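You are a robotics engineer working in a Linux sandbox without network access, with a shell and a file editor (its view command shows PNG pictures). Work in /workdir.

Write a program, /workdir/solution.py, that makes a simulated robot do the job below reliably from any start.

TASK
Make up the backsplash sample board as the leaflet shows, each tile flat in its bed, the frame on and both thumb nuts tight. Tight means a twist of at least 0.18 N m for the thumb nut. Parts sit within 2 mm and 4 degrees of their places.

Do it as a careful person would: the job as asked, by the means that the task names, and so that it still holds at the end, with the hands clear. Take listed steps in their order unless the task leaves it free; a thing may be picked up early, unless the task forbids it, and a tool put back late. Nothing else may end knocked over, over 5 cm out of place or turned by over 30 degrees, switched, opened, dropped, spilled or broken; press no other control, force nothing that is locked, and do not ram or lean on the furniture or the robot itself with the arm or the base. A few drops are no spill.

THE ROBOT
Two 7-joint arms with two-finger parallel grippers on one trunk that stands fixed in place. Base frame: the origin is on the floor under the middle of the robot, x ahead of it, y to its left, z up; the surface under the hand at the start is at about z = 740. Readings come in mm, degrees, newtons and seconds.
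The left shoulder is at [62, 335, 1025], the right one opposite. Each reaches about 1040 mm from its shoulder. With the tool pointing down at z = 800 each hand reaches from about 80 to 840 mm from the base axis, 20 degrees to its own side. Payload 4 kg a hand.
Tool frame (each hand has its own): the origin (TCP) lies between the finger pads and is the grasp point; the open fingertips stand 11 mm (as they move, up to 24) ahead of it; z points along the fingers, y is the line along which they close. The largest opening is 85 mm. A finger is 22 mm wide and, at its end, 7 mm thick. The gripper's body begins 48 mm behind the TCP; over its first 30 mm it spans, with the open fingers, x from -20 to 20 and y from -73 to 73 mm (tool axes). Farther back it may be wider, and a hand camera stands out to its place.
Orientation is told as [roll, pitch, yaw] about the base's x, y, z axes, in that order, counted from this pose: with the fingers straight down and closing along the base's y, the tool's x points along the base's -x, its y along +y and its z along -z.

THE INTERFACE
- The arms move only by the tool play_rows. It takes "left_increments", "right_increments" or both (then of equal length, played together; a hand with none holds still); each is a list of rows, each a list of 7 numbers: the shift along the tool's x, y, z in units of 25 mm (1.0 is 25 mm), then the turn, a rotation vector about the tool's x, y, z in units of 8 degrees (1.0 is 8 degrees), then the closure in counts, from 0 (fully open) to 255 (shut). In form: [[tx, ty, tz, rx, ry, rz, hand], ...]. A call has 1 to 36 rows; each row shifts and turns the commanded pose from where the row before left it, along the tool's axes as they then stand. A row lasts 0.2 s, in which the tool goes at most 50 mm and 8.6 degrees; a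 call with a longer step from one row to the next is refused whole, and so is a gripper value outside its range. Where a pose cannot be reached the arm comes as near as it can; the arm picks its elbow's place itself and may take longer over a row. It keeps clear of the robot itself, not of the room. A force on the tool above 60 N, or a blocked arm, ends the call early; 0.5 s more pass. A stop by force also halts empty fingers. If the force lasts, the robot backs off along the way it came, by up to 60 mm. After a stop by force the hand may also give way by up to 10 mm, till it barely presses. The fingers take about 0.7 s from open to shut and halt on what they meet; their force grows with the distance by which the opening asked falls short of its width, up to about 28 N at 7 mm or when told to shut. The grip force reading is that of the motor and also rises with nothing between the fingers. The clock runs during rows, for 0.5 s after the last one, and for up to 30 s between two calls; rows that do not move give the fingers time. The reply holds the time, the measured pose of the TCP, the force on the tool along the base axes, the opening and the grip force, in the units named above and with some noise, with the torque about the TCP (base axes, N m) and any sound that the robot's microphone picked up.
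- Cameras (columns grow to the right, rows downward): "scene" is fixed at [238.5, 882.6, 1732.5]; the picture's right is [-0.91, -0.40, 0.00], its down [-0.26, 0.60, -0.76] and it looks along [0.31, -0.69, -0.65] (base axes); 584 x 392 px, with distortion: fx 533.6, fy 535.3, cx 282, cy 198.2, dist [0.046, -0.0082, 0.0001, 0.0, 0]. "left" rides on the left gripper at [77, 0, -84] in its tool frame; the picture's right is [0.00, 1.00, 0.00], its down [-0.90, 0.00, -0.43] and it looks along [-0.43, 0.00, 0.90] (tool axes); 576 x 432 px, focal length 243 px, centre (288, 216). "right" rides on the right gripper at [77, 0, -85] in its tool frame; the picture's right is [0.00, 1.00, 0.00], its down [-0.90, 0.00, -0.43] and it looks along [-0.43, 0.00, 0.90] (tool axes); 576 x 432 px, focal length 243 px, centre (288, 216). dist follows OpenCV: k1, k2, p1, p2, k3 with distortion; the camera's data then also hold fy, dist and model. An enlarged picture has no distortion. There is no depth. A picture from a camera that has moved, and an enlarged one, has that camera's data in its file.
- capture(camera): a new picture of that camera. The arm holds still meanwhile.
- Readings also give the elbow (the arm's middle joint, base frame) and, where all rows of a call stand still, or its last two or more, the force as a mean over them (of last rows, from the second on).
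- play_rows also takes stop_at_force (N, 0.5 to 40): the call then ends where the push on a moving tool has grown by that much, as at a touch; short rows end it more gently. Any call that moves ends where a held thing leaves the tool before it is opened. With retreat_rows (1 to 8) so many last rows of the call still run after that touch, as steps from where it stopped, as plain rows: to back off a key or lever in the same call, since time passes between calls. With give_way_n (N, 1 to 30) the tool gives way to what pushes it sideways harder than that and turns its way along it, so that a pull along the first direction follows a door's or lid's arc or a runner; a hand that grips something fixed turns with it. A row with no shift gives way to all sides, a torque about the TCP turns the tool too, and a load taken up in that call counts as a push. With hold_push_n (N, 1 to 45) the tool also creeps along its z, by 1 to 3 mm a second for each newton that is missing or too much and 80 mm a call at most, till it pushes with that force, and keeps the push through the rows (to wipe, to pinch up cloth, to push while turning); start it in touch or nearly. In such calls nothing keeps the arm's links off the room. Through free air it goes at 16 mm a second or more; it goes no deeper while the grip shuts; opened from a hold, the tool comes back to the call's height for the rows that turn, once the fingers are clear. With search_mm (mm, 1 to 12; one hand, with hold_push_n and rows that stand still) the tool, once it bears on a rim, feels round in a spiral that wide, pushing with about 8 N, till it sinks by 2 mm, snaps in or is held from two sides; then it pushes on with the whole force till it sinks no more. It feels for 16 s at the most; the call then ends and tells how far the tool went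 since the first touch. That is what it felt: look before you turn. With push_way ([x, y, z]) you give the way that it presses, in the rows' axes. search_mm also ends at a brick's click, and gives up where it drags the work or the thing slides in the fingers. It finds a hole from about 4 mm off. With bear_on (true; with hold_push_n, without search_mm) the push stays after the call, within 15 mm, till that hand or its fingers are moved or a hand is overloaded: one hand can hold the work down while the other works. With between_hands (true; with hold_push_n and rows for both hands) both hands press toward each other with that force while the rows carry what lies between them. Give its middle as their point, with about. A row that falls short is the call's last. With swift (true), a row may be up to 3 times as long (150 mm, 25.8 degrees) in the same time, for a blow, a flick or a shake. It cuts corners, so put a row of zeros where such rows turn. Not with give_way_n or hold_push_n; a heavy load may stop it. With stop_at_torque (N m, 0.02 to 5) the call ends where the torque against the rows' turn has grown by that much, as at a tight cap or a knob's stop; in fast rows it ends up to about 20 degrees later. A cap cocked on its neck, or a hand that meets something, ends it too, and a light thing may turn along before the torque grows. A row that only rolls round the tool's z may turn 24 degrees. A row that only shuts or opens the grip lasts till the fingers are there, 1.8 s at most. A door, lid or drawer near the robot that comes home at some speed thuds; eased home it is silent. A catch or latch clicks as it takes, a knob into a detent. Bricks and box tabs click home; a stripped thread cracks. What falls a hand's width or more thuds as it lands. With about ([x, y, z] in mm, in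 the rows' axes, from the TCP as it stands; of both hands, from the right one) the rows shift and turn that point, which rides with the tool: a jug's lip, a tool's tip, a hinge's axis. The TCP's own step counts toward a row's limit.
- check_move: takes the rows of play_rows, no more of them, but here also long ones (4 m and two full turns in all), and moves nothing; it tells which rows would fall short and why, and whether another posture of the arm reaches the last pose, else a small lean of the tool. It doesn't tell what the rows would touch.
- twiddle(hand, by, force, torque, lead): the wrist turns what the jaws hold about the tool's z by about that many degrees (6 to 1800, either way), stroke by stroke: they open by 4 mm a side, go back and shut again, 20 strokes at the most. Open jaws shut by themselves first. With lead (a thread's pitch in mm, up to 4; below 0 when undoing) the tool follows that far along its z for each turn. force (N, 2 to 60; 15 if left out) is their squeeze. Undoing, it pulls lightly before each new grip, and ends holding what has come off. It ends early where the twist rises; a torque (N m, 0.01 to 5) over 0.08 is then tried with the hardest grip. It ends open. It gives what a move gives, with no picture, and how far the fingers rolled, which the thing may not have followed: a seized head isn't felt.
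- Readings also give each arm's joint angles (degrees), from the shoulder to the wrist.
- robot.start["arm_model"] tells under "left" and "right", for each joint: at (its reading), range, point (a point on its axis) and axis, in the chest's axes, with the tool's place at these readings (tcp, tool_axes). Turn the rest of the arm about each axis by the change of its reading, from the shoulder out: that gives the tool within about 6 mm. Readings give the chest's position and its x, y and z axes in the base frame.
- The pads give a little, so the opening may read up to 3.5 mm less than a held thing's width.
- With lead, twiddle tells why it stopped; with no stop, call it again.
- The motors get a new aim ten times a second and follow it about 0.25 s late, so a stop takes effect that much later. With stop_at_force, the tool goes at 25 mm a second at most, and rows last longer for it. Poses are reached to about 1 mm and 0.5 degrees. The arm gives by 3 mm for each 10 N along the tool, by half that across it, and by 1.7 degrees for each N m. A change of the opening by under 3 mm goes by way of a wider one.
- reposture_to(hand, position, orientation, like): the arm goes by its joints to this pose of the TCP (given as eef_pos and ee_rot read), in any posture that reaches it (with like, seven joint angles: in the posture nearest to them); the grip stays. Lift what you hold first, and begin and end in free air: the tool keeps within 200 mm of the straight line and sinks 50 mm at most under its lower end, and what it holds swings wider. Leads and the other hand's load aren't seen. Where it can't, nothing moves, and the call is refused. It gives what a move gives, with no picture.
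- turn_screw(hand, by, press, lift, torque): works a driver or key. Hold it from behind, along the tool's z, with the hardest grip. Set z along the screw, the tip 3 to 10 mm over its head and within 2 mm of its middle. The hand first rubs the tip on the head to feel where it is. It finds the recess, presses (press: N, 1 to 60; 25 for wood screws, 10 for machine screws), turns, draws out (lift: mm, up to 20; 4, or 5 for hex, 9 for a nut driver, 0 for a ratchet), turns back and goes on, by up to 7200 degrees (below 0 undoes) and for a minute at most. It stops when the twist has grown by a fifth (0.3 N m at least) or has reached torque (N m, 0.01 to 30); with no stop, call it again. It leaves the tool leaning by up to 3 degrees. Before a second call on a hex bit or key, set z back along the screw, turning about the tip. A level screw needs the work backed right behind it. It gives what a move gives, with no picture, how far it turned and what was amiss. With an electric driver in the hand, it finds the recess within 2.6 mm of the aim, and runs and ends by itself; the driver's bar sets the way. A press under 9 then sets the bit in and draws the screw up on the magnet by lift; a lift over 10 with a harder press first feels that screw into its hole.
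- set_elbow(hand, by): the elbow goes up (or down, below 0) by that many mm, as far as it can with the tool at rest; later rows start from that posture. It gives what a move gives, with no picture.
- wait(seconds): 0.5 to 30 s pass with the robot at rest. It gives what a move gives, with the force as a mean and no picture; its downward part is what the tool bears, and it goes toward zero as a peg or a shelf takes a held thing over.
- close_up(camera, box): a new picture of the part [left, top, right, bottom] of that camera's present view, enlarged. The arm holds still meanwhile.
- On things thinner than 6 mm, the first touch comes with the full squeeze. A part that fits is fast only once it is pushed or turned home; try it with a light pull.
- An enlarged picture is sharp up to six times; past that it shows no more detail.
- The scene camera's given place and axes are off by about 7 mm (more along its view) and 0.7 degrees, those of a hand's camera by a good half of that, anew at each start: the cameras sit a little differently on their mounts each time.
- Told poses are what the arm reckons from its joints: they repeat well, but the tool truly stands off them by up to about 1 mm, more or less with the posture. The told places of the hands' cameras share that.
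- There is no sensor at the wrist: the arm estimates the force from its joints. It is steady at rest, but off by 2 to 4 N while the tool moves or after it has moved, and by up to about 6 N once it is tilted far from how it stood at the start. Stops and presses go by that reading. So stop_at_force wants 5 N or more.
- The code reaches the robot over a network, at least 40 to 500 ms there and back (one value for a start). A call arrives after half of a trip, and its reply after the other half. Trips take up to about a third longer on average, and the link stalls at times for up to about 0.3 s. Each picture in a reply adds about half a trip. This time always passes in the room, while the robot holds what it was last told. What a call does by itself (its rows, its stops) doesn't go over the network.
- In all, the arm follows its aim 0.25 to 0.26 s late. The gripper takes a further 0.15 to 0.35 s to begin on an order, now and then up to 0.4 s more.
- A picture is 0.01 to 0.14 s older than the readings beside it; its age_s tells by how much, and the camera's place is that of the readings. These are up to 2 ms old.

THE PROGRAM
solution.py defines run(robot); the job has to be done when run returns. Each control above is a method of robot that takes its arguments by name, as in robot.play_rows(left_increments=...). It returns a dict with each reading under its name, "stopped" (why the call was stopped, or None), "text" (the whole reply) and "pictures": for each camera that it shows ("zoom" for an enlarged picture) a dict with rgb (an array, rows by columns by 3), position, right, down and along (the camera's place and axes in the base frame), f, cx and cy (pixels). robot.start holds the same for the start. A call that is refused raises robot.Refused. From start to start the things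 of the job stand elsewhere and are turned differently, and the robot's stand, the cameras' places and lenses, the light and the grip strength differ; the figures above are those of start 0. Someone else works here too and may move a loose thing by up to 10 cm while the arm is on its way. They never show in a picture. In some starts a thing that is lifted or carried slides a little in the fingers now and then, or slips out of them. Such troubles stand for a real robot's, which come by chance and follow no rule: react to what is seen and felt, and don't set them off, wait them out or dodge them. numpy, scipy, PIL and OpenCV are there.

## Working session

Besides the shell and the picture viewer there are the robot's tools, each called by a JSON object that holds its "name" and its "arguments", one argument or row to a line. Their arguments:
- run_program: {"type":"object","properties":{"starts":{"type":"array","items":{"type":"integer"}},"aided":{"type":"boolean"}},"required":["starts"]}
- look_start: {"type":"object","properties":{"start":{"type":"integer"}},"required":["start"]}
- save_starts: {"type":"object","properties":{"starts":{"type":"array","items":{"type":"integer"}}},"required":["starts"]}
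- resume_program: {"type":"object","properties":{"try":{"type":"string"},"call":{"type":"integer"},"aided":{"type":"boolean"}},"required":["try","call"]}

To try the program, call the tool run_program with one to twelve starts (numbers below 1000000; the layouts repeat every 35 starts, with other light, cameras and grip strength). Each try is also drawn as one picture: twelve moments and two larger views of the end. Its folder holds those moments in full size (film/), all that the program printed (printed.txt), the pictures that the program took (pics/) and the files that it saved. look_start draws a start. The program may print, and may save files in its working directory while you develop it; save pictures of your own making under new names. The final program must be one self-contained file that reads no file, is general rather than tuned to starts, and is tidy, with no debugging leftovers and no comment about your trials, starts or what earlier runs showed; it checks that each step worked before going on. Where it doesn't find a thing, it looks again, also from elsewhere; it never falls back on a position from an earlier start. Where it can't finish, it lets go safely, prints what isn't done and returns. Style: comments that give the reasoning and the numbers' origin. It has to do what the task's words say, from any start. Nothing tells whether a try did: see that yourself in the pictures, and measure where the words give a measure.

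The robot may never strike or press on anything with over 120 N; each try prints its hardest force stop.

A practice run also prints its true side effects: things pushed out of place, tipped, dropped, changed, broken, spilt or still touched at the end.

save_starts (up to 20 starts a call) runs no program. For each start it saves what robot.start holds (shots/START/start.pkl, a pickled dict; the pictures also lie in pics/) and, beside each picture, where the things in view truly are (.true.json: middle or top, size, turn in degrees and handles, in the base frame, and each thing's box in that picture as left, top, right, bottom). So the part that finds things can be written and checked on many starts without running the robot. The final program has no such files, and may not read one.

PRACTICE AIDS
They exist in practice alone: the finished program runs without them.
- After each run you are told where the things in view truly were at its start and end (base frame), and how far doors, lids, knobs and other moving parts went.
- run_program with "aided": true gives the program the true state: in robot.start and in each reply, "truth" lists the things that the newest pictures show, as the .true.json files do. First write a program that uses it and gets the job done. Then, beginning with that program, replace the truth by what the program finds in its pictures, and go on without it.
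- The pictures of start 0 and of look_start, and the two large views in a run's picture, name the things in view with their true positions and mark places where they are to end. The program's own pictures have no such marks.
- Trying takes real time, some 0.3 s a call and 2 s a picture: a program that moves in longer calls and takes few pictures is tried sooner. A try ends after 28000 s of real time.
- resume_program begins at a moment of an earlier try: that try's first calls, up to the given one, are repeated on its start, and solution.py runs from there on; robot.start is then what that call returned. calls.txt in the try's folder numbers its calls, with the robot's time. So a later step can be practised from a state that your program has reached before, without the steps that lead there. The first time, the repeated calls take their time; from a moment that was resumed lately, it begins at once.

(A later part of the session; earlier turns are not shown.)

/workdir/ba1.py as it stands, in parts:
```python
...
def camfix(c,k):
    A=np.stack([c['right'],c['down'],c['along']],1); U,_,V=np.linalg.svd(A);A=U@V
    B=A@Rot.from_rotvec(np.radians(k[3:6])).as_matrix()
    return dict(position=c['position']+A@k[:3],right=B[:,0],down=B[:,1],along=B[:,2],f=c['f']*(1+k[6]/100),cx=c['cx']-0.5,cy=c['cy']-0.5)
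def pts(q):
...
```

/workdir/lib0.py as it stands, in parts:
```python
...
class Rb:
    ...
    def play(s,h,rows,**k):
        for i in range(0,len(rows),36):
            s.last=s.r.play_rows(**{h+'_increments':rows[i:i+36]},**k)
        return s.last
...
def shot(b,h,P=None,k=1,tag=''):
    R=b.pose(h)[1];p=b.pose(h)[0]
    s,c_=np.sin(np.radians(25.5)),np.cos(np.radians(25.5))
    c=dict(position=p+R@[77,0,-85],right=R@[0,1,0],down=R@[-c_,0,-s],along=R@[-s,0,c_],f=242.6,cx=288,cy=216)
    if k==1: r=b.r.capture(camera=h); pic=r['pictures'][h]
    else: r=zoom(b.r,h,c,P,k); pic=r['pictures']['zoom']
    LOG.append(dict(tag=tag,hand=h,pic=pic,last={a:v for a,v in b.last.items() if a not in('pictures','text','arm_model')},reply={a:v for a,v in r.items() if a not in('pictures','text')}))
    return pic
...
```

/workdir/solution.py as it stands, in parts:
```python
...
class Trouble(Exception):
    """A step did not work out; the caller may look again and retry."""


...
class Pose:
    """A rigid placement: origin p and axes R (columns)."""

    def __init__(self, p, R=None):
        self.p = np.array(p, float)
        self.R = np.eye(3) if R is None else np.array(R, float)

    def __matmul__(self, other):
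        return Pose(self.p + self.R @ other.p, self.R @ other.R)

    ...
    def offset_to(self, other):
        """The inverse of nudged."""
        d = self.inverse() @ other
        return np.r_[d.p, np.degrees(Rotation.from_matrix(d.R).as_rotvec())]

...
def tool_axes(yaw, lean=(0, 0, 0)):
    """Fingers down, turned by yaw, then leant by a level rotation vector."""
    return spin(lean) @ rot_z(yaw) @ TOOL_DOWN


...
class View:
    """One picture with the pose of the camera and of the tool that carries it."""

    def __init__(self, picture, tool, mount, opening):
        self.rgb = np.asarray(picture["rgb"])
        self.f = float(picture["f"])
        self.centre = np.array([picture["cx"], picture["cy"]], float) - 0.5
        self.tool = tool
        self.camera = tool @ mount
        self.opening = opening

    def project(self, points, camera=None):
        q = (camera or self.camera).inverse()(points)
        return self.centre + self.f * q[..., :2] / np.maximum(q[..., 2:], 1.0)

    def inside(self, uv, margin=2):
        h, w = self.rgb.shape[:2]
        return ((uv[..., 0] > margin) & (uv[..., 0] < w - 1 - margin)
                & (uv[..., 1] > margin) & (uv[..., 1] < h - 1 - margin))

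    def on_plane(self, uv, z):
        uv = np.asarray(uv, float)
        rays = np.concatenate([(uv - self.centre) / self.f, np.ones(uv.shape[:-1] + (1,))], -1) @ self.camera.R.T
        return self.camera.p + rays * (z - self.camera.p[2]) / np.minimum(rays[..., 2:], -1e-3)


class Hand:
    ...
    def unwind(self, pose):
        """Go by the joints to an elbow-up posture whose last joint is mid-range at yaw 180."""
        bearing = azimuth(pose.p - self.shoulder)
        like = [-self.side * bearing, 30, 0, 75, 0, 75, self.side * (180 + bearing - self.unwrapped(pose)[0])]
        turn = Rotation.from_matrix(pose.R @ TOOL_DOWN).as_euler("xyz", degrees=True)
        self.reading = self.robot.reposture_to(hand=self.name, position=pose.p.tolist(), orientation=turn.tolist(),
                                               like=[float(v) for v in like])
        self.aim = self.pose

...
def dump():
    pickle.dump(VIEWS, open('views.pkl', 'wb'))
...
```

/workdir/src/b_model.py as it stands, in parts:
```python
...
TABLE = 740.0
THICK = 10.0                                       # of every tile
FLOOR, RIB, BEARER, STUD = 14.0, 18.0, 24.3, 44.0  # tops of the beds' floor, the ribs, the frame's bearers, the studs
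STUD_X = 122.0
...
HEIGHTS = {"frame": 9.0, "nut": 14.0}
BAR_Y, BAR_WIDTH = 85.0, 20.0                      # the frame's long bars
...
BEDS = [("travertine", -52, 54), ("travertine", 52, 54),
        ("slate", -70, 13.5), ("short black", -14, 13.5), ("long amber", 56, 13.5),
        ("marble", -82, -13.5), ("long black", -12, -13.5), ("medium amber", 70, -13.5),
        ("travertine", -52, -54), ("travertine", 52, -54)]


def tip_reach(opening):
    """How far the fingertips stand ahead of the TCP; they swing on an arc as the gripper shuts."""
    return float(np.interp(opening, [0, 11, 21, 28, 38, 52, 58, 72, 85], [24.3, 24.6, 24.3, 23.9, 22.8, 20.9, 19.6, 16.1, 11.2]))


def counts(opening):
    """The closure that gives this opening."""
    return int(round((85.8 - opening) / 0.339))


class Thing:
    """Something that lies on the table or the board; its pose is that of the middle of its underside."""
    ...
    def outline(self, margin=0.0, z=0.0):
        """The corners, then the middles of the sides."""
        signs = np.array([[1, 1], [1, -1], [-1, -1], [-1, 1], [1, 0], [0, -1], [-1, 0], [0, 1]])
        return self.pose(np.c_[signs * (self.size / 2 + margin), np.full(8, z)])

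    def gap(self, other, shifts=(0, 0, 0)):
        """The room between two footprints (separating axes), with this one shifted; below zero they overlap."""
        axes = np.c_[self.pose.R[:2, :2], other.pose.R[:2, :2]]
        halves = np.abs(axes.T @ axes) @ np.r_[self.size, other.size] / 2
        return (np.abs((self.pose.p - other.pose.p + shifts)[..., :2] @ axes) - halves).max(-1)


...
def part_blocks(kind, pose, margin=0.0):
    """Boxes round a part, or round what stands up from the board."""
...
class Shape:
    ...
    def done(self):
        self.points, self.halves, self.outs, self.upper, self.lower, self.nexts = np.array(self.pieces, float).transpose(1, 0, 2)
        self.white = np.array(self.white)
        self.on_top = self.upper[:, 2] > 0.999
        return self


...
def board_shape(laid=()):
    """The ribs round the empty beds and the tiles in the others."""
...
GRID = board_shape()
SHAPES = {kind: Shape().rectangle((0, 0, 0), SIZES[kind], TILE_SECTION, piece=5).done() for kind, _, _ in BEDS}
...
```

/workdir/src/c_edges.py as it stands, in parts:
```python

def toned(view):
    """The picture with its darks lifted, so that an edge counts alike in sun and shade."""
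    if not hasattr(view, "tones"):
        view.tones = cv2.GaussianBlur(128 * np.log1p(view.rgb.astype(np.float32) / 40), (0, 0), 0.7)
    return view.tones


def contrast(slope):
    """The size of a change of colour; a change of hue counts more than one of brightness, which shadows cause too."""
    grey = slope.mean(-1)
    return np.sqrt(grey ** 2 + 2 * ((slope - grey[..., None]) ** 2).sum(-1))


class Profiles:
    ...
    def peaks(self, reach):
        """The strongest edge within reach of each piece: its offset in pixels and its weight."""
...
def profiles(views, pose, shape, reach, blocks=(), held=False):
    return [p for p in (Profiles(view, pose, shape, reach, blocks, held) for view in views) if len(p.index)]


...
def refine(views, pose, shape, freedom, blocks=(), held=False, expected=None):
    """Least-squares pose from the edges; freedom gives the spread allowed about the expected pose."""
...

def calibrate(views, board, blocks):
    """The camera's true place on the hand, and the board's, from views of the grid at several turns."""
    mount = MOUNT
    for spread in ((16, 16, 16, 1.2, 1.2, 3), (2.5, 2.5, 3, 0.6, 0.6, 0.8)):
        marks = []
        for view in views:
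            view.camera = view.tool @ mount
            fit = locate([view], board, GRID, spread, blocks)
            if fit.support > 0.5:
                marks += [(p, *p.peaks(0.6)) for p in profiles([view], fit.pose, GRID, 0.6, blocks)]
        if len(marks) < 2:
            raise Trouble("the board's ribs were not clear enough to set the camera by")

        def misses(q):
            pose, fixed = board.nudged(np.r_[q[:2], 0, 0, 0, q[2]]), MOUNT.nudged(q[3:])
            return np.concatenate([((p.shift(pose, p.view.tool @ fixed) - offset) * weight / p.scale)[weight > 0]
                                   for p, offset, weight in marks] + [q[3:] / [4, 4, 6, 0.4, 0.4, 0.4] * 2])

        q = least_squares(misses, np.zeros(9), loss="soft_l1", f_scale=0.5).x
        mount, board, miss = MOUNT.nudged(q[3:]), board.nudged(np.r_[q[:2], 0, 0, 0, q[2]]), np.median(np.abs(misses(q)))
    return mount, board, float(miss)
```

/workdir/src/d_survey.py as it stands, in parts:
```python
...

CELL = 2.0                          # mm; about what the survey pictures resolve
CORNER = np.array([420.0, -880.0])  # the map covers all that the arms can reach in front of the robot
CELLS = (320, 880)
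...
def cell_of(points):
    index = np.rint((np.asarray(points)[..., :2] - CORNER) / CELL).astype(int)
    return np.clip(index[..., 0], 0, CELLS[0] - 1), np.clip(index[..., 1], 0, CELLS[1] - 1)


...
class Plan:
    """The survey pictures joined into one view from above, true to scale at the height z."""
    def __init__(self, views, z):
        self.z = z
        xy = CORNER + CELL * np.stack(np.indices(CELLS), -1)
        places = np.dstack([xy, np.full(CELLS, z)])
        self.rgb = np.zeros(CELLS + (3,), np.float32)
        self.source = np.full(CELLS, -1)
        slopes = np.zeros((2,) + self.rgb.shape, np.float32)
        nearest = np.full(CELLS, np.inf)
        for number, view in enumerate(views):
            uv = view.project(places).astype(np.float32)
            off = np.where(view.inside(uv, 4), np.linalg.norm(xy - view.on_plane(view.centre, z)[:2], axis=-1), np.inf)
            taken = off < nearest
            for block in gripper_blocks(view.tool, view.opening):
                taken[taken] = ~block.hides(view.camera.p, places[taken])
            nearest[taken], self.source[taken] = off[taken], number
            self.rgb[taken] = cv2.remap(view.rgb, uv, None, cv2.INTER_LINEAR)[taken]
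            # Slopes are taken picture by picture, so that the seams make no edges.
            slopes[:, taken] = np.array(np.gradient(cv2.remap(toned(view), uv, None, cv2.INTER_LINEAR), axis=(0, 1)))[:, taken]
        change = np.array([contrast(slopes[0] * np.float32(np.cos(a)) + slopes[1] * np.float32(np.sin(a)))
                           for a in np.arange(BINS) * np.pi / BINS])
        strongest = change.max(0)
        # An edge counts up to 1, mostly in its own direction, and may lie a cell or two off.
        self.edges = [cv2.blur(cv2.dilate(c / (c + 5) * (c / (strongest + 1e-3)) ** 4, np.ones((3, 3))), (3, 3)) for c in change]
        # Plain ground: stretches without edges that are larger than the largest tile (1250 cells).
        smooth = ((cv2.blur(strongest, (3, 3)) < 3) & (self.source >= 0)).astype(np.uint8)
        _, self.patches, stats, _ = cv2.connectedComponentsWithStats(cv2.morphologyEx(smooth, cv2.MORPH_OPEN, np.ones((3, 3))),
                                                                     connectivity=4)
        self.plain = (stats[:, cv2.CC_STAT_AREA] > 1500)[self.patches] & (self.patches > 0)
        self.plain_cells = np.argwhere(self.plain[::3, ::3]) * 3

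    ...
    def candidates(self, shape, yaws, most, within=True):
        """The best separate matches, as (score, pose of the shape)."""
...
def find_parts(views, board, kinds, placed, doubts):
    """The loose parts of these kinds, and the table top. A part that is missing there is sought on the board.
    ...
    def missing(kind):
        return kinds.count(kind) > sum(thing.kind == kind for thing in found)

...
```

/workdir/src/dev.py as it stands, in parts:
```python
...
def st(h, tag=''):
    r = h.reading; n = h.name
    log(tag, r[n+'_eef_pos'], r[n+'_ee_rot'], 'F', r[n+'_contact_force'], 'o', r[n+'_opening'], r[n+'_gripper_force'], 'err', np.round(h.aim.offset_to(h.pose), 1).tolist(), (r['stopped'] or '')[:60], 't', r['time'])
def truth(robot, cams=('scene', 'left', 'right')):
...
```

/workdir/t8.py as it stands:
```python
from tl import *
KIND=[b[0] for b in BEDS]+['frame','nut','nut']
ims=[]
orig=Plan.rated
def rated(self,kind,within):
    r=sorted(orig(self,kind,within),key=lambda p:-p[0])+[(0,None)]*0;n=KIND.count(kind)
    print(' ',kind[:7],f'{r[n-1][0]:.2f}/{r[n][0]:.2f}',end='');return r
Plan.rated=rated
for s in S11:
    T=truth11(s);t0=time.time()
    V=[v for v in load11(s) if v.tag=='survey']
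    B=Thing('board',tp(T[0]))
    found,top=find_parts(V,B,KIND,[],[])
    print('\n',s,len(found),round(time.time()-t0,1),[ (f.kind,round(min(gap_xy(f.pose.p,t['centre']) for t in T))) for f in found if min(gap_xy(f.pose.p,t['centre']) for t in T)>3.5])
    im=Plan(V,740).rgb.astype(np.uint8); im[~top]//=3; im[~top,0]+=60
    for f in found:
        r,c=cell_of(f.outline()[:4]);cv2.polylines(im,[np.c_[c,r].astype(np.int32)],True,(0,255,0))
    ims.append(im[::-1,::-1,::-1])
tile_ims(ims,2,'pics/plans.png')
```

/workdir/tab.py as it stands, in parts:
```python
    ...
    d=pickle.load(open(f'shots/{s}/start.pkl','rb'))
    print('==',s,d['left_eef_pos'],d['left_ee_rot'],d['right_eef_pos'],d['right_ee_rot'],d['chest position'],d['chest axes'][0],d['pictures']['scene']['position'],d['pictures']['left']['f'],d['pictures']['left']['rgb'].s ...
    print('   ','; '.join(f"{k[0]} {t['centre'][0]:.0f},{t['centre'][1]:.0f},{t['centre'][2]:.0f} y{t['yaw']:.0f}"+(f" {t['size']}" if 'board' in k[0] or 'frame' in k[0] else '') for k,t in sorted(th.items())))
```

```bash
cd /workdir && cat > src/a_core.py <<'EOF'
"""Makes up the backsplash sample board: ten tiles in the leaflet's order, the frame, two thumb nuts.

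Everything is measured with the hand cameras, by fitting the parts' known edges to the pictures. The job runs as a
loop of single actions, each planned afresh from what lies where. When a check fails, the hands let go, the table is
surveyed again and the loop goes on from what is then seen. Lengths are in mm, angles in degrees.
"""

import cv2
import numpy as np
from scipy.optimize import least_squares
from scipy.spatial.transform import Rotation


class Trouble(Exception):
    """A step did not work out; the caller may look again and retry."""


# ---------------------------------------------------------------- geometry

UP = np.array([0.0, 0.0, 1.0])
TOOL_DOWN = np.diag([-1.0, 1.0, -1.0])  # the tool's axes at roll, pitch and yaw 0


def unit(v):
    v = np.asarray(v, float)
    return v / max(np.linalg.norm(v), 1e-9)


def spin(vector):
    """Rotation matrix of a rotation vector."""
    return Rotation.from_rotvec(np.radians(np.asarray(vector, float))).as_matrix()


def rot_z(degrees):
    return spin([0, 0, degrees])


def heading(degrees):
    return np.array([np.cos(np.radians(degrees)), np.sin(np.radians(degrees)), 0.0])


def azimuth(v):
    return float(np.degrees(np.arctan2(v[1], v[0])))


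def wrap(degrees, period=360.0):
    return (degrees + period / 2) % period - period / 2


def at_height(p, z):
    return np.array([p[0], p[1], z], float)


def gap_xy(a, b):
    return np.linalg.norm((np.asarray(a) - b)[..., :2], axis=-1)


class Pose:
    """A rigid placement: origin p and axes R (columns)."""

    def __init__(self, p, R=None):
        self.p = np.array(p, float)
        self.R = np.eye(3) if R is None else np.array(R, float)

    def __matmul__(self, other):
        return Pose(self.p + self.R @ other.p, self.R @ other.R)

    def __call__(self, points):
        return np.asarray(points, float) @ self.R.T + self.p

    def inverse(self):
        return Pose(-self.R.T @ self.p, self.R.T)

    def shifted(self, by):
        return Pose(self.p + by, self.R)

    def raised(self, by):
        return self.shifted(UP * by)

    def at(self, z):
        return Pose(at_height(self.p, z), self.R)

    def nudged(self, q):
        """Shifted by q[:3] and turned by q[3:] in its own axes."""
        return self @ Pose(q[:3], spin(q[3:6]))

    def offset_to(self, other):
        """The inverse of nudged."""
        d = self.inverse() @ other
        return np.r_[d.p, np.degrees(Rotation.from_matrix(d.R).as_rotvec())]

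    @property
    def yaw(self):
        return azimuth(self.R[:, 0])

    @property
    def tilt(self):
        return float(np.degrees(np.arccos(min(1.0, abs(self.R[2, 2])))))


def flat(p, yaw):
    return Pose(p, rot_z(yaw))


def tool_axes(yaw, lean=(0, 0, 0)):
    """Fingers down, turned by yaw, then leant by a level rotation vector."""
    return spin(lean) @ rot_z(yaw) @ TOOL_DOWN


def yaw_and_lean(R):
    """The inverse of tool_axes. The yaw runs from 0 to 360, because the wrists' ranges are centred on 180."""
    axis = np.cross(UP, -R[:, 2])
    lean = unit(axis) * np.degrees(np.arctan2(np.linalg.norm(axis), -R[2, 2]))
    return azimuth((spin(-lean) @ R @ TOOL_DOWN)[:, 0]) % 360, lean


# ---------------------------------------------------------------- the hands and their cameras

# The hand camera as the robot's data give it: its place on the tool, looking 25.5 degrees towards the fingers.
CAMERA_PITCH = np.radians(25.5)
MOUNT = Pose([77, 0, -85], np.array([[0, 1, 0],
                                     [-np.cos(CAMERA_PITCH), 0, -np.sin(CAMERA_PITCH)],
                                     [-np.sin(CAMERA_PITCH), 0, np.cos(CAMERA_PITCH)]]).T)
PICTURE = np.array([576.0, 432.0])


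def camera_pose(picture):
    u, _, vt = np.linalg.svd(np.array([picture[k] for k in ("right", "down", "along")], float).T)
    return Pose(picture["position"], u @ vt)


class View:
    """One picture with the pose of the camera and of the tool that carries it."""

    def __init__(self, picture, tool, mount, opening):
        self.rgb = np.asarray(picture["rgb"])
        # The darks are lifted, so that an edge counts alike in sun and shade.
        self.tones = cv2.GaussianBlur(128 * np.log1p(self.rgb.astype(np.float32) / 40), (0, 0), 0.7)
        self.f = float(picture["f"])
        self.centre = np.array([picture["cx"], picture["cy"]], float) - 0.5
        self.tool = tool
        self.camera = tool @ mount
        self.opening = opening

    def project(self, points, camera=None):
        q = (camera or self.camera).inverse()(points)
        return self.centre + self.f * q[..., :2] / np.maximum(q[..., 2:], 1.0)

    def inside(self, uv, margin):
        return ((uv > margin) & (uv < np.array(self.rgb.shape[1::-1]) - 1 - margin)).all(-1)

    def middle_at(self, z):
        """Where the middle of the picture meets the level z."""
        ray = self.camera.R @ np.r_[(np.array(self.rgb.shape[1::-1]) / 2 - self.centre) / self.f, 1]
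        return self.camera.p + ray * (z - self.camera.p[2]) / ray[2]


class Hand:
    """One arm, moved by absolute poses. aim mirrors the robot's commanded pose, from which the rows count."""

    def __init__(self, robot, name):
        self.robot, self.name = robot, name
        self.side = 1 if name == "left" else -1
        self.reading = robot.start
        chest = Pose(robot.start["chest position"], np.array(robot.start["chest axes"], float).T)
        self.shoulder = chest(robot.start["arm_model"][name]["point"][1])
        self.aim = self.pose
        self.closure = 0
        self.mount = MOUNT
        picture = robot.start["pictures"][name]
        self.f = float(picture["f"])
        # A picture's camera pose tells the tool's pose more finely than the readings, but with a steady offset.
        self.bias = self.pose.p - (camera_pose(picture) @ MOUNT.inverse()).p
        self.load = None  # the part in the fingers; its pose stays that from which it was picked
        self.held = None  # its pose in the tool's axes

    @property
    def pose(self):
        turn = Rotation.from_euler("xyz", self.reading[self.name + "_ee_rot"], degrees=True)
        return Pose(self.reading[self.name + "_eef_pos"], turn.as_matrix() @ TOOL_DOWN)

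    @property
    def opening(self):
        return float(self.reading[self.name + "_opening"])

    @property
    def tips(self):
        """The height of the fingertips."""
        return self.pose([0, 0, tip_reach(self.opening)])[2]

    @staticmethod
    def waypoints(start, goal, step, turn=8.0, ease=True):
        """Poses along a straight way, at most step and turn apart; the yaw never passes the wrist's stop."""
        (yaw0, lean0), (yaw1, lean1) = yaw_and_lean(start.R), yaw_and_lean(goal.R)
        rows = max(np.linalg.norm(goal.p - start.p) / step, (abs(yaw1 - yaw0) + np.linalg.norm(lean1 - lean0)) / turn)
        pace = np.ones(max(1, int(np.ceil(rows))))
        if ease and rows > 1:
            pace = np.r_[0.35, 0.7, pace[1:], 0.7, 0.35]
        return [Pose(start.p + s * (goal.p - start.p), tool_axes(yaw0 + s * (yaw1 - yaw0), lean0 + s * (lean1 - lean0)))
                for s in np.cumsum(pace) / pace.sum()]

    def play(self, poses, **options):
        """Run through these poses, a row each. Returns why the robot stopped, if it did."""
        for first in range(0, len(poses), 36):
            way = [self.aim] + poses[first:first + 36]
            steps = [a.offset_to(b) for a, b in zip(way, way[1:])]
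            rows = [np.r_[q[:3] / 25, q[3:] / 8].tolist() + [self.closure] for q in steps]
            self.reading = self.robot.play_rows(**{self.name + "_increments": rows}, **options)
            self.aim = way[-1]
            if self.reading["stopped"]:
                # The robot leaves its commanded pose on the rows' line, as far along as the tool got.
                now = self.pose
                line = [a.nudged(q * s) for a, q in zip(way, steps) for s in np.linspace(0, 1, 11)]
                nearest = min(line, key=lambda pose: np.linalg.norm(pose.offset_to(now)))
                self.aim = nearest if np.linalg.norm(nearest.offset_to(now)) < 2 else now
                return self.reading["stopped"]
        return None

    def go(self, *goals, step=45.0, turn=8.0):
        """Move through free air, by straight ways."""
        for _ in range(3):
            stopped = self.play([pose for a, b in zip((self.aim,) + goals, goals) for pose in self.waypoints(a, b, step, turn)])
            if stopped:
                raise Trouble(f"the {self.name} arm {stopped}")
            if np.abs(self.aim.offset_to(self.pose)).max() < 1.6:
                return
            # Joint friction accounts for less than that, so the commanded pose was not where it was thought to be.
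            self.aim, goals = self.pose, goals[-1:]
        if np.abs(goals[-1].offset_to(self.pose)).max() > 4:
            raise Trouble(f"the {self.name} arm cannot reach its goal")

    def settle(self, goal, within=0.3, tries=4):
        """Joint friction leaves the tool some 0.5 mm short, so the aim is led on by what is missing."""
        for _ in range(tries):
            miss = self.pose.offset_to(goal)
            if np.abs(miss * [1, 1, 0.4, 0.3, 0.3, 1]).max() <= within:
                break
            self.play([self.aim.nudged(miss)])

    def feel(self, lowest, expected=-np.inf, step=2.0):
        """Go down gently till the tool bears on something, at most to the TCP height lowest. Tells whether it bears.

        The force reading wanders by some newtons, so a stop above the expected height counts only when it repeats.
        """
        last = np.inf
        while self.play(self.waypoints(self.aim, self.aim.at(lowest), step, ease=False), stop_at_force=6):
            height = self.pose.p[2]
            if height < expected or height > last - 0.7:
                return True
            last = height
        return False

    def grip(self, closure):
        self.closure = closure
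        self.play([self.aim])

    def unwind(self, pose):
        """Go by the joints to an elbow-up posture whose last joint is mid-range at yaw 180."""
        bearing = azimuth(pose.p - self.shoulder)
        like = [-self.side * bearing, 30, 0, 75, 0, 75, self.side * (180 + bearing - yaw_and_lean(pose.R)[0])]
        turn = Rotation.from_matrix(pose.R @ TOOL_DOWN).as_euler("xyz", degrees=True)
        self.reading = self.robot.reposture_to(hand=self.name, position=pose.p.tolist(), orientation=turn.tolist(),
                                               like=[float(v) for v in like])
        self.aim = self.pose

    def look(self, points=None):
        """A picture, enlarged as far as it can be with these points in it; past six times it would gain nothing."""
        box = None
        if points is not None:
            q = (self.pose @ self.mount).inverse()(points)
            uv = np.clip(PICTURE / 2 + self.f * q[:, :2] / np.maximum(q[:, 2:], 1.0), 0, PICTURE)
            share = max(1 / 6, (np.ptp(uv, axis=0) / PICTURE).max())
            if share < 0.9:
                half = share * PICTURE / 2
                middle = np.clip((uv.min(0) + uv.max(0)) / 2, half, PICTURE - half)
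                box = [int(round(v)) for v in np.r_[middle - half, middle + half]]
        if box:
            picture = self.robot.close_up(camera=self.name, box=box)["pictures"]["zoom"]
        else:
            picture = self.robot.capture(camera=self.name)["pictures"][self.name]
        return View(picture, (camera_pose(picture) @ MOUNT.inverse()).shifted(self.bias), self.mount, self.opening)
EOF
python3 - <<'EOF'
s=open('/workdir/src/c_edges.py').read()
a=s.index('def toned'); b=s.index('def contrast')
s=s[:a]+'# ---------------------------------------------------------------- measuring a pose by its edges\n\n'+s[b:]
s=s.replace('toned(view)','view.tones')
open('/workdir/src/c_edges.py','w').write(s)
s=open('/workdir/src/d_survey.py').read()
s=s.replace('toned(view)','view.tones').replace("np.linalg.norm(xy - view.on_plane(view.centre, z)[:2], axis=-1)","gap_xy(places, view.middle_at(z))")
s=s.replace("""        xy = CORNER + CELL * np.stack(np.indices(CELLS), -1)
        places = np.dstack([xy, np.full(CELLS, z)])
""","""        places = np.dstack([CORNER + CELL * np.stack(np.indices(CELLS), -1), np.full(CELLS, z)])
""")
open('/workdir/src/d_survey.py','w').write(s)
EOF
python3 t8.py | cut -c1-200 | grep -A1 slate | grep -v '^--' | cut -c1-175 | awk 'NR%2==1{print $(NF-3),$(NF-2),$(NF-1),$NF} NR%2==0{print}' | paste - - | cut -c1-200
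```

```text
nut 0.81/0.42 slate 0.64/0.30	 2 13 3.9 [('travertine', 4), ('travertine', 4)]
nut 0.77/0.70 slate 0.66/0.41	 5 13 4.5 []
nut 0.80/0.54 slate 0.65/0.50	 8 13 4.3 [('frame', 4), ('travertine', 4), ('slate', 4)]
nut 0.80/0.56 slate 0.67/0.49	 14 13 4.7 []
nut 0.84/0.58 slate 0.74/0.61	 20 13 4.7 []
nut 0.83/0.73 slate 0.67/0.39	 26 13 4.5 [('travertine', 4), ('long amber', 4), ('slate', 4)]
nut 0.82/0.67 slate 0.74/0.60	 27 13 4.8 []
nut 0.82/0.65 slate 0.63/0.47	 31 13 4.6 []
nut 0.82/0.63 slate 0.68/0.36	 34 13 4.5 []
nut 0.76/0.62 slate 0.65/0.35	 56 13 4.3 []
```

```bash
cd /workdir && python3 - <<'EOF'
s=open('src/b_model.py').read()
s=s.replace('''        ("travertine", -52, -54), ("travertine", 52, -54)]
''','''        ("travertine", -52, -54), ("travertine", 52, -54)]
FRAME_STEP = ("frame", 0, 0)
STEPS = BEDS + [FRAME_STEP, ("nut", -STUD_X, 0), ("nut", STUD_X, 0)]


def home_of(step):
    """Where a step's part belongs, in the board's axes."""
    kind, x, y = step
    return Pose([x, y, {"frame": BEARER, "nut": BEARER + HEIGHTS["frame"]}.get(kind, FLOOR)])
''')
open('src/b_model.py','w').write(s)
EOF
cat > src/e_plan.py <<'EOF'


# ---------------------------------------------------------------- planning: reach and room

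# Shoulder to wrist is 735 mm with the arm straight, and the wrist is up to 135 mm above the shoulder.
REACH = 705.0        # level distance from the shoulder at which the fingers can still stand upright
TIP_TO_WRIST = 333.0
MOST_LEAN = 50.0     # beyond it the gripper's body would come near the table
WINDOW = 112.0       # the last joint has room to spare at tool yaws within this of 180
FINGER_WIDTH, FINGER_THICK = 22.0, 7.0
SPARE = 5.0          # between each open finger and the part


def in_reach(hand, points, spare=0.0):
    return gap_xy(points, hand.shoulder) <= REACH - spare


def wrist_yaws(yaw):
    """The tool yaws that the wrist allows for a grip along yaw, the more relaxed one first."""
    return sorted((y for y in (yaw % 180, yaw % 180 + 180) if abs(y - 180) <= WINDOW), key=lambda y: abs(y - 180))


def grips_on(kind):
    """Where a part may be gripped, in its own axes; the fingers close along y."""
    if kind == "frame":
        return [flat([x, y, 0], 0) for x in (0, 25, -25, 50, -50) for y in (BAR_Y, -BAR_Y)]
    return [flat([0, 0, 0], yaw) for yaw in (range(0, 180, 30) if kind == "nut" else [0])]


def jaws(part, grip):
    """The footprint of the open fingers round a part."""
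    return Thing("jaws", part.pose @ grip, (FINGER_WIDTH + 2, part.width + 2 * (SPARE + FINGER_THICK)))


def level_shifts(most, step):
    ticks = np.arange(-most, most + 1, step)
    return np.array([[x, y, 0.0] for x in ticks for y in ticks])


def pressing_pose(hand, point):
    """Shut fingertips that bear on point with their near edge, leaning out as far as the arm's length asks."""
    out = at_height(point - hand.shoulder, 0)
    lean = np.clip(np.degrees(np.arcsin(np.clip((np.linalg.norm(out) - REACH + 5) / TIP_TO_WRIST, 0, 1))), 8, MOST_LEAN)
    axes = tool_axes(azimuth(out) + 180, np.cross(unit(out), UP) * lean)
    return Pose(point - axes @ [-FINGER_WIDTH / 2, 0, tip_reach(0)], axes)


class Layout:
    """What lies where, and where things can go. Plans name the loose parts that are in their way."""

    def __init__(self):
        self.board = None
        self.parts = []
        self.cramped = []  # places of parts beside which the fingers found no room
        self.top = np.zeros(CELLS, bool)
        self.room = None

    def add_table(self, top):
        self.top |= top
        inside, outside = (cv2.distanceTransform(mask.astype(np.uint8), cv2.DIST_L2, 5) for mask in (self.top, ~self.top))
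        self.room = CELL * (inside - outside)

    def edge_room(self, thing, shifts):
        """How far the shifted thing stays from the table's edge and from the fixed things on it."""
        return self.room[cell_of(thing.outline() + np.asarray(shifts)[..., None, :])].min(-1)

    def around(self, thing):
        """The others that lie on the table with a thing."""
        return [other for other in [self.board] + self.parts if other is not thing and other.on_table and thing.on_table]

    def grip_free(self, part, grip, hand, shifts=(0, 0, 0), spare=0.0):
        fingers = jaws(part, grip)
        # The straight arm has some 10 mm more to give, which will do for a part that has dropped on the board.
        free = in_reach(hand, fingers.pose.p + shifts, 3 * spare if part.on_table else 3 * spare - 10)
        for other in self.around(part):
            # The board is taller than the fingers' slim ends.
            free = free & (fingers.gap(other, shifts) > spare + (4 if other is self.board else 0))
        for place in self.cramped:
            free = free & (gap_xy(part.pose.p + shifts, place) > 8 + 2 * spare)
        return free

    def free_grips(self, part, hand):
        return [grip for grip in grips_on(part.kind) if self.grip_free(part, grip, hand)]

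    def in_way(self, thing, shifts):
        """For each of the others, whether it lies in the way of each straight slide."""
        ways = np.linspace(0.1, 1, 10)[:, None, None] * shifts
        return {other: thing.gap(other, ways).min(0) < min(8, thing.gap(other) - 1) for other in self.around(thing)}

    def cheapest(self, cost, blocked, what):
        """The index of the best choice, and the parts in its way; clearing one away is worth 100 mm of way."""
        for other, mask in blocked.items():
            cost = cost + np.where(mask, {"board": np.inf, "frame": 400}.get(other.kind, 100), 0)
        if not np.isfinite(cost).any():
            raise Trouble(f"there is no room {what}")
        best = int(cost.argmin())
        return best, [other for other, mask in blocked.items() if mask[best]]

    def plan_slide(self, part, hand, tool, takers, keep_clear):
        """A shift by which the tool can draw the part to where it can be gripped, at best by one of the takers."""
        shifts = level_shifts(320, 10)
        wrist = tool.p - (TIP_TO_WRIST - tip_reach(0)) * tool.R[:, 2]
        shifts = shifts[in_reach(hand, wrist + shifts, -5) & (self.edge_room(part, shifts) > (0 if part.kind == "frame" else 8))]

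        def can_take(taker):
            free = [self.grip_free(part, grip, taker, shifts, spare=4) for grip in grips_on(part.kind)]
            return np.all(free[:2], 0) if part.kind == "frame" else np.any(free, 0)

        cost = np.linalg.norm(shifts, axis=1) + np.where(np.any([can_take(taker) for taker in takers], 0), 0,
                                                         np.where(can_take(hand), 120, np.inf))
        for share in (0.25, 0.5, 0.75):
            cost += 100 * (self.edge_room(part, share * shifts) < -10)
        for zone in keep_clear:
            cost[part.gap(zone, shifts) < 16] = np.inf
        best, blockers = self.cheapest(cost, self.in_way(part, shifts), f"to draw the {part.kind} nearer")
        return shifts[best], blockers

    def plan_place(self, part, hands, keep_clear):
        """A pose on the table at which all these hands can grip the part."""
        places = level_shifts(700, 10)
        places = places[np.all([in_reach(hand, places, 15) for hand in hands], 0) & (places[:, 0] > CORNER[0])]
        others = [other for other in [self.board] + self.parts if other is not part and other.on_table]
        poses, costs, blocked = [], [], {other: [] for other in others}
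        for turn in range(-60, 91, 30):
            trial = Thing(part.kind, flat(UP * TABLE, part.pose.yaw + turn))
            fingers = jaws(trial, flat([0, 0, 0], 0))
            barred = self.edge_room(trial, places) < 6
            for other in others + keep_clear:
                tight = (trial.gap(other, places) < 16) | (fingers.gap(other, places) < 8)
                if other in blocked:
                    blocked[other].append(tight)
                else:
                    barred |= tight
            poses.append(trial.pose)
            costs.append(np.where(barred, np.inf, 0.1 * (gap_xy(places, part.pose.p) + abs(turn))))
        best, blockers = self.cheapest(np.concatenate(costs), {other: np.concatenate(masks) for other, masks in blocked.items()},
                                       f"to put the {part.kind} down")
        return poses[best // len(places)].shifted(places[best % len(places)]), blockers

    def plan_board(self, needs):
        """The least shift of the board that meets the needs, or None if they are met as it lies.

        A need is (points on the board, hands): one of these hands has to reach one of these points.
        """
        def met(shifts, spare):
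            return np.all([np.any([in_reach(hand, point + shifts, spare) for point in self.board.pose(points) for hand in hands], 0)
                           for points, hands in needs], 0)

        if met(np.zeros(3), 0):
            return None, []
        shifts = level_shifts(320, 8)
        # The board stays on the table as far as it is now; the map stops some 6 mm short of the real edge.
        shifts = shifts[met(shifts, 12) & (self.edge_room(self.board, shifts) >= min(-6, self.edge_room(self.board, (0, 0, 0)) - 2))]
        best, blockers = self.cheapest(2 * np.linalg.norm(shifts, axis=1), self.in_way(self.board, shifts), "to bring the board within reach")
        return shifts[best], blockers


def swept(thing, shift):
    """The footprints that a thing passes through."""
    return [Thing(thing.kind, thing.pose.shifted(share * shift)) for share in np.linspace(0, 1, 2 + int(np.linalg.norm(shift) / 15))]
EOF
cat > src/f_job.py <<'EOF'


# ---------------------------------------------------------------- the job

TRAVEL = TABLE + 110       # TCP height at which the empty fingers clear the rack at the table's end (73 mm)
CARRY = TABLE + STUD + 12  # height of a carried part's underside: just over the studs, so that a slip is a short fall
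# How far the fingertips reach down a part's side. A tile's 5 mm are the least that hold, since the fingers cannot
# follow it down between its neighbours.
GRIP_DEPTHS = {"frame": 7.3, "nut": 9.0}
TILE_GRIP_DEPTH = 5.2
SHUT = 255
TIGHT = 0.3                # N m: the 0.18 asked for, and a margin for the arm's rough estimate
PITCH = 1.0                # of the M6 studs
MOST_TROUBLES, MOST_ACTIONS = 24, 140


def name_of(step):
    return f"{step[0]} at ({step[1]:g}, {step[2]:g})" if step != FRAME_STEP else "frame"


class Job:
    def __init__(self, robot):
        self.robot = robot
        self.left, self.right = self.hands = [Hand(robot, "left"), Hand(robot, "right")]
        self.failures = (Trouble, robot.Refused)
        self.layout = Layout()
        self.working = None    # the hand that is over the table; the other one is parked
        self.surveys = 0
        self.doubts = []
        self.done = []
        self.set_down = None   # the step whose part is at its place but not yet checked
        self.check_due = False
        self.tight = False     # whether the nut in work has taken the full twist

    @property
    def board(self):
        return self.layout.board

    def home(self, step):
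        return self.board.pose @ home_of(step)

    def reaching(self, point):
        """The hands that reach a point, the nearer one first."""
        hands = sorted(self.hands, key=lambda hand: gap_xy(point, hand.shoulder))
        return [hand for hand in hands if in_reach(hand, point)] or hands[:1]

    # ------------------------------------------------------------ getting about

    def rise(self, hand):
        if hand.aim.p[2] < TRAVEL:
            hand.go(hand.aim.at(TRAVEL), step=25)

    def park(self, hand):
        """Out to the hand's own side, in a posture that leaves the wrist its whole window."""
        self.rise(hand)
        rest = Pose([480, hand.side * 520, 1000], tool_axes(180))
        if hand is self.working:
            hand.go(Pose(rest.p, tool_axes(np.clip(yaw_and_lean(hand.aim.R)[0], 120, 240))))
            self.working = None
        hand.unwind(rest)

    def travel(self, hand, goal, opening=None):
        """Up, across and down."""
        if self.working not in (hand, None):
            self.park(self.working)
        self.working = hand
        self.rise(hand)
        if opening is not None:
            hand.closure = min(SHUT, counts(opening))
        hand.go(*([goal.at(TRAVEL)] if goal.p[2] < TRAVEL else []), goal)

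    def over(self, hand, point, z, yaw, back=0.0):
        """An upright pose over a point, drawn in towards the shoulder as far as the reach at that height asks."""
        out = at_height(point - hand.shoulder, 0)
        return Pose(at_height(point - unit(out) * (back + max(0.0, np.linalg.norm(out) - 650)), z), tool_axes(yaw))

    # ------------------------------------------------------------ looking

    def sweep(self):
        """Five overlapping pictures of the table; from one survey to the next they are taken from other places."""
        aside = (0, -70, 50)[self.surveys % 3]
        self.surveys += 1
        views = []
        for hand, places in sorted([(self.left, (-40, 240, 520)), (self.right, (-340, -650))], key=lambda pair: pair[0] is not self.working):
            for y in np.add(places, aside):
                # At yaw 90 the camera is 77 mm to the right of the fingers; the lean turns it to the table's middle.
                self.travel(hand, Pose([690, y + 77, 1090], tool_axes(90, [0, -18, 0])), opening=85)
                views.append((hand, hand.look([[x, y + dy, TABLE] for x in (440, 1010) for dy in (-110, 300)])))
        return views

    def survey(self):
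        taken = self.sweep()
        views = [view for _, view in taken]
        # Nobody turns the board round, so once it is known only nearby yaws are tried.
        yaws = np.arange(-42, 43, 3) + self.board.pose.yaw if self.board else range(0, 360, 3)
        score, pose = Plan(views, TABLE + RIB + (3 if self.done else 0)).candidates(GRID, yaws, 1)[0]
        if score < 0.5:
            raise Trouble("the board is not in sight")
        self.layout.board = Thing("board", pose.at(TABLE))
        for hand in self.hands:
            if hand.mount is MOUNT:
                self.calibrate(hand)
        for hand, view in taken:
            view.camera = view.tool @ hand.mount
        kinds = [step[0] for step in STEPS if step not in self.done]
        placed = [Thing(step[0], self.home(step)) for step in self.done]
        self.layout.parts, top = find_parts(views, self.board, kinds, placed, self.doubts)
        self.layout.add_table(top)

    def calibrate(self, hand):
        """The camera sits some millimetres off its given place; views of the ribs at three turns tell where."""
        views = []
        for yaw, back, height in ((90, 0, 170), (180, 0, 170), (270, 60, 210)):
            self.travel(hand, self.over(hand, self.board.pose.p, TABLE + height, yaw, back))
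            views.append(hand.look())
        hand.mount, self.board.pose = fit_mount(views, self.board.pose, part_blocks("board", self.board.pose))

    def measure_board(self, hand, views, spread, loose=()):
        """Fit the board's pose. Its height is left free, so that the camera's remaining error is alike for board and load."""
        blocks = part_blocks("board", self.board.pose) + list(loose)
        for step in self.done:
            blocks += part_blocks(step[0], self.home(step))
        if hand.load:
            blocks += part_blocks(hand.load.kind, hand.pose @ hand.held, 1)
        fit = locate(views, self.board.pose.at(TABLE), board_shape(self.done), (spread, spread, 2, 0.3, 0.3, spread / 2), blocks)
        if fit.support < 0.5 or fit.count < 15:
            raise Trouble("the board is not where it was")
        if FRAME_STEP not in self.done and self.done:
            # Laid tiles may lie anywhere within their play, so the ribs have the last word.
            fit = refine(views, fit.pose, GRID, (0.25, 0.25, 0.4, 0.1, 0.1, 0.15), blocks)
        self.board.pose = flat(fit.pose.p, fit.pose.yaw)

    def measure_load(self, hand, view):
        """Fit the part's pose in the fingers: as it was gripped, unless the edges clearly show that it has slid."""
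        kind = hand.load.kind
        spreads = {"frame": [(1.5, 1.5, 4, 2, 1.5, 1), (10, 2, 14, 9, 8, 2)],
                   "nut": [(2, 1, 2, 1, 2, 0), (7, 1, 5, 2, 15, 0)]}.get(kind, [(1.5, 1, 1.2, 1, 1.2, 0.7), (10, 1.5, 5, 3, 12, 2)])
        snug, slid = (locate([view], view.tool @ hand.held, SHAPES[kind], spread, held=True) for spread in spreads)
        fit = slid if slid.count > 1.2 * snug.count + 1 else snug
        if fit.support < 0.5:
            raise Trouble(f"the {kind} cannot be made out in the fingers")
        hand.held = view.tool.inverse() @ fit.pose

    def examine(self, hand, part):
        """A close look at a loose part from where the hand is."""
        view = hand.look(np.r_[part.outline(15), part.outline(15, part.height)])
        turn = 0 if part.kind == "nut" else 4 if part.kind == "frame" else 9
        spread = (10, 10, 1.5, 0.4, 0.4, turn) if part.on_table else (12, 12, 10, 14, 10, turn)
        fit = locate([view], part.pose, SHAPES[part.kind], spread)
        if fit.support < 0.55 or fit.sides < 0.25:
            self.doubts.append(part)
            raise Trouble(f"the {part.kind} is not where it was seen")
        part.pose = flat(at_height(fit.pose.p, TABLE), fit.pose.yaw) if part.on_table else fit.pose

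    # ------------------------------------------------------------ handling one part

    def close_on(self, hand, kind, width):
        hand.grip(SHUT)
        self.check_grip(hand, kind, width)

    @staticmethod
    def check_grip(hand, kind, width):
        # The pads give by up to 3.5 mm.
        if not width - 5 < hand.opening < width + 3:
            raise Trouble(f"the {kind} is not in the fingers")

    def pick(self, hand, part, grip, yaw=None):
        def tool():
            place = part.pose @ grip
            return Pose(place.p, tool_axes(yaw + wrap(place.yaw - yaw, 180)))

        yaw = yaw or wrist_yaws((part.pose @ grip).yaw)[0]
        self.travel(hand, tool().raised(110 if part.kind == "frame" else 65), opening=part.width + 2 * SPARE)
        self.examine(hand, part)
        if part.kind == "nut":
            # A nut is round, so its axes are taken to be those of the grip.
            part.pose, grip = part.pose @ grip, Pose([0, 0, 0])
        goal, tip = tool(), tip_reach(hand.opening)
        depth = GRIP_DEPTHS.get(part.kind, TILE_GRIP_DEPTH)
        hand.go(goal.raised(tip + 17), step=20)
        hand.settle(goal.raised(tip + 17), 0.5)
        if part.on_table:
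            # The fingertips feel for the table, so that the shallow grip gets its true depth.
            if not hand.feel(TABLE + tip - 6, expected=TABLE + tip + 2.5) or hand.tips > TABLE + 3:
                self.layout.cramped.append(part.pose.p)
                raise Trouble(f"the fingers did not come down on the table beside the {part.kind}")
            part.pose = part.pose.at(hand.tips)
            goal = tool()
        else:
            hand.feel(goal.p[2] + part.height - depth + tip)
        goal = goal.at(max(hand.tips + 0.5, goal.p[2] + part.height - depth) + tip_reach(part.width))
        hand.play([hand.aim.raised(goal.p[2] - hand.pose.p[2])])
        hand.settle(goal, 0.4, 2)
        self.close_on(hand, part.kind, part.width)
        hand.load, hand.held = part, goal.at(hand.pose.p[2]).inverse() @ part.pose
        self.layout.parts.remove(part)

    def tool_for(self, hand, place):
        """The tool pose that puts the load at place, either way round, with the least turn that the arm allows."""
        def cost(tool):
            yaw = yaw_and_lean(tool.R)[0]
            return (abs(yaw - yaw_and_lean(hand.aim.R)[0]) + 50 * max(0.0, abs(yaw - 180) - WINDOW)
                    + 50 * max(0.0, gap_xy(tool.p, hand.shoulder) - REACH))

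        if hand.load.kind == "nut":
            place = flat(place.p, (hand.aim @ hand.held).yaw)
        return min((place @ flat([0, 0, 0], turn) @ hand.held.inverse() for turn in (0, 180)), key=cost)

    def carry(self, hand, place):
        """Bring the load over place."""
        lifted = hand.aim.raised(max(0.0, CARRY - (hand.aim @ hand.held).p[2]))
        hand.go(lifted, step=12)
        self.check_grip(hand, hand.load.kind, hand.load.width)
        goal = self.tool_for(hand, place.at(CARRY))
        if hand.load.kind == "frame" and goal.p[0] < lifted.p[0]:
            # It swings wide as it turns, so it first comes away from the leaflet.
            hand.go(lifted.shifted([goal.p[0] - lifted.p[0], 0, 0]), step=25)
        hand.go(goal, step=25, turn=5 if hand.load.kind == "frame" else 7)
        self.check_grip(hand, hand.load.kind, hand.load.width)

    def release(self, hand):
        hand.grip(max(0, counts(hand.opening + 2 * SPARE)))
        hand.load = None
        hand.go(hand.aim.raised(45), step=15)

    def lower(self, hand, place):
        """Carry the load to place and set it down by feel; tells whether it got all the way down."""
        self.carry(hand, place)
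        goal = self.tool_for(hand, place)
        hand.go(goal.raised(26), step=15)
        hand.feel(goal.p[2] - 5, expected=goal.p[2] + 3, step=3)
        self.check_grip(hand, hand.load.kind, hand.load.width)
        return hand.pose.p[2] < goal.p[2] + 4

    def relocate(self, part, hands, keep_clear, depth=0):
        """Carry a part to a free place at which all these hands can grip it; the first one carries."""
        place, blockers = self.layout.plan_place(part, hands, keep_clear)
        if blockers:
            return self.clear_away(blockers, keep_clear + [Thing(part.kind, place, part.size + 20)], depth + 1)
        hand = hands[0]
        self.pick(hand, part, self.layout.free_grips(part, hand)[0])
        if not self.lower(hand, place):
            raise Trouble(f"something lies where the {part.kind} was to go")
        part.pose = flat(at_height((hand.pose @ hand.held).p, TABLE), (hand.pose @ hand.held).yaw)
        self.release(hand)
        self.layout.parts.append(part)

    def drag(self, part, takers, keep_clear, depth=0):
        """Draw a part that lies too far or too cramped to be gripped over the table, under the shut fingertips."""
        def pressed():
            spots = part.pose([[0, BAR_Y, 0], [0, -BAR_Y, 0], [108, 0, 0], [-108, 0, 0]] if part.kind == "frame" else [[0, 0, 0]])
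            return pressing_pose(hand, spots[gap_xy(spots, hand.shoulder).argmin()] + UP * part.height)

        hand = self.reaching(part.pose.p)[0]
        if gap_xy(part.pose.p, hand.shoulder) > REACH + TIP_TO_WRIST * np.sin(np.radians(MOST_LEAN)):
            self.doubts.append(part)
            raise Trouble(f"the {part.kind} lies out of reach")
        shift, blockers = self.layout.plan_slide(part, hand, pressed(), takers, keep_clear)
        if blockers:
            return self.clear_away(blockers, keep_clear + swept(part, shift), depth + 1)
        goal = part.pose.p + shift
        self.travel(hand, pressed().raised(70 if part.kind == "frame" else 45), opening=0)
        self.examine(hand, part)
        tool, shift = pressed(), at_height(goal - part.pose.p, 0)
        hand.go(tool.raised(10), step=15)
        if not hand.feel(tool.p[2] - 10, expected=tool.p[2] + 3):
            raise Trouble(f"the fingers did not meet the {part.kind}")
        # The outstretched arm yields 1 mm to 1.5 N, so this presses with some 9 N; rubber grips better than the table.
        start = hand.aim.at(hand.pose.p[2] - 6)
        stopped = hand.play([start] + hand.waypoints(start, start.shifted(shift), 6))
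        if stopped:
            raise Trouble(f"the {hand.name} arm {stopped}")
        hand.go(hand.aim.raised(45), step=15)
        part.pose = part.pose.shifted(shift)
        self.examine(hand, part)

    def clear_away(self, blockers, keep_clear, depth=0):
        """Take one of the parts that lie in the way out of it."""
        if depth > 3:
            raise Trouble("the parts are in each other's way")
        for part in blockers:
            hands = self.able(part)
            if hands and part.kind != "frame":
                return self.relocate(part, hands[:1], keep_clear, depth)
        self.drag(blockers[0], self.reaching(blockers[0].pose.p), keep_clear, depth)

    def able(self, part):
        """The hands that can grip a part as it lies."""
        return [hand for hand in self.reaching(part.pose.p) if self.layout.free_grips(part, hand)]

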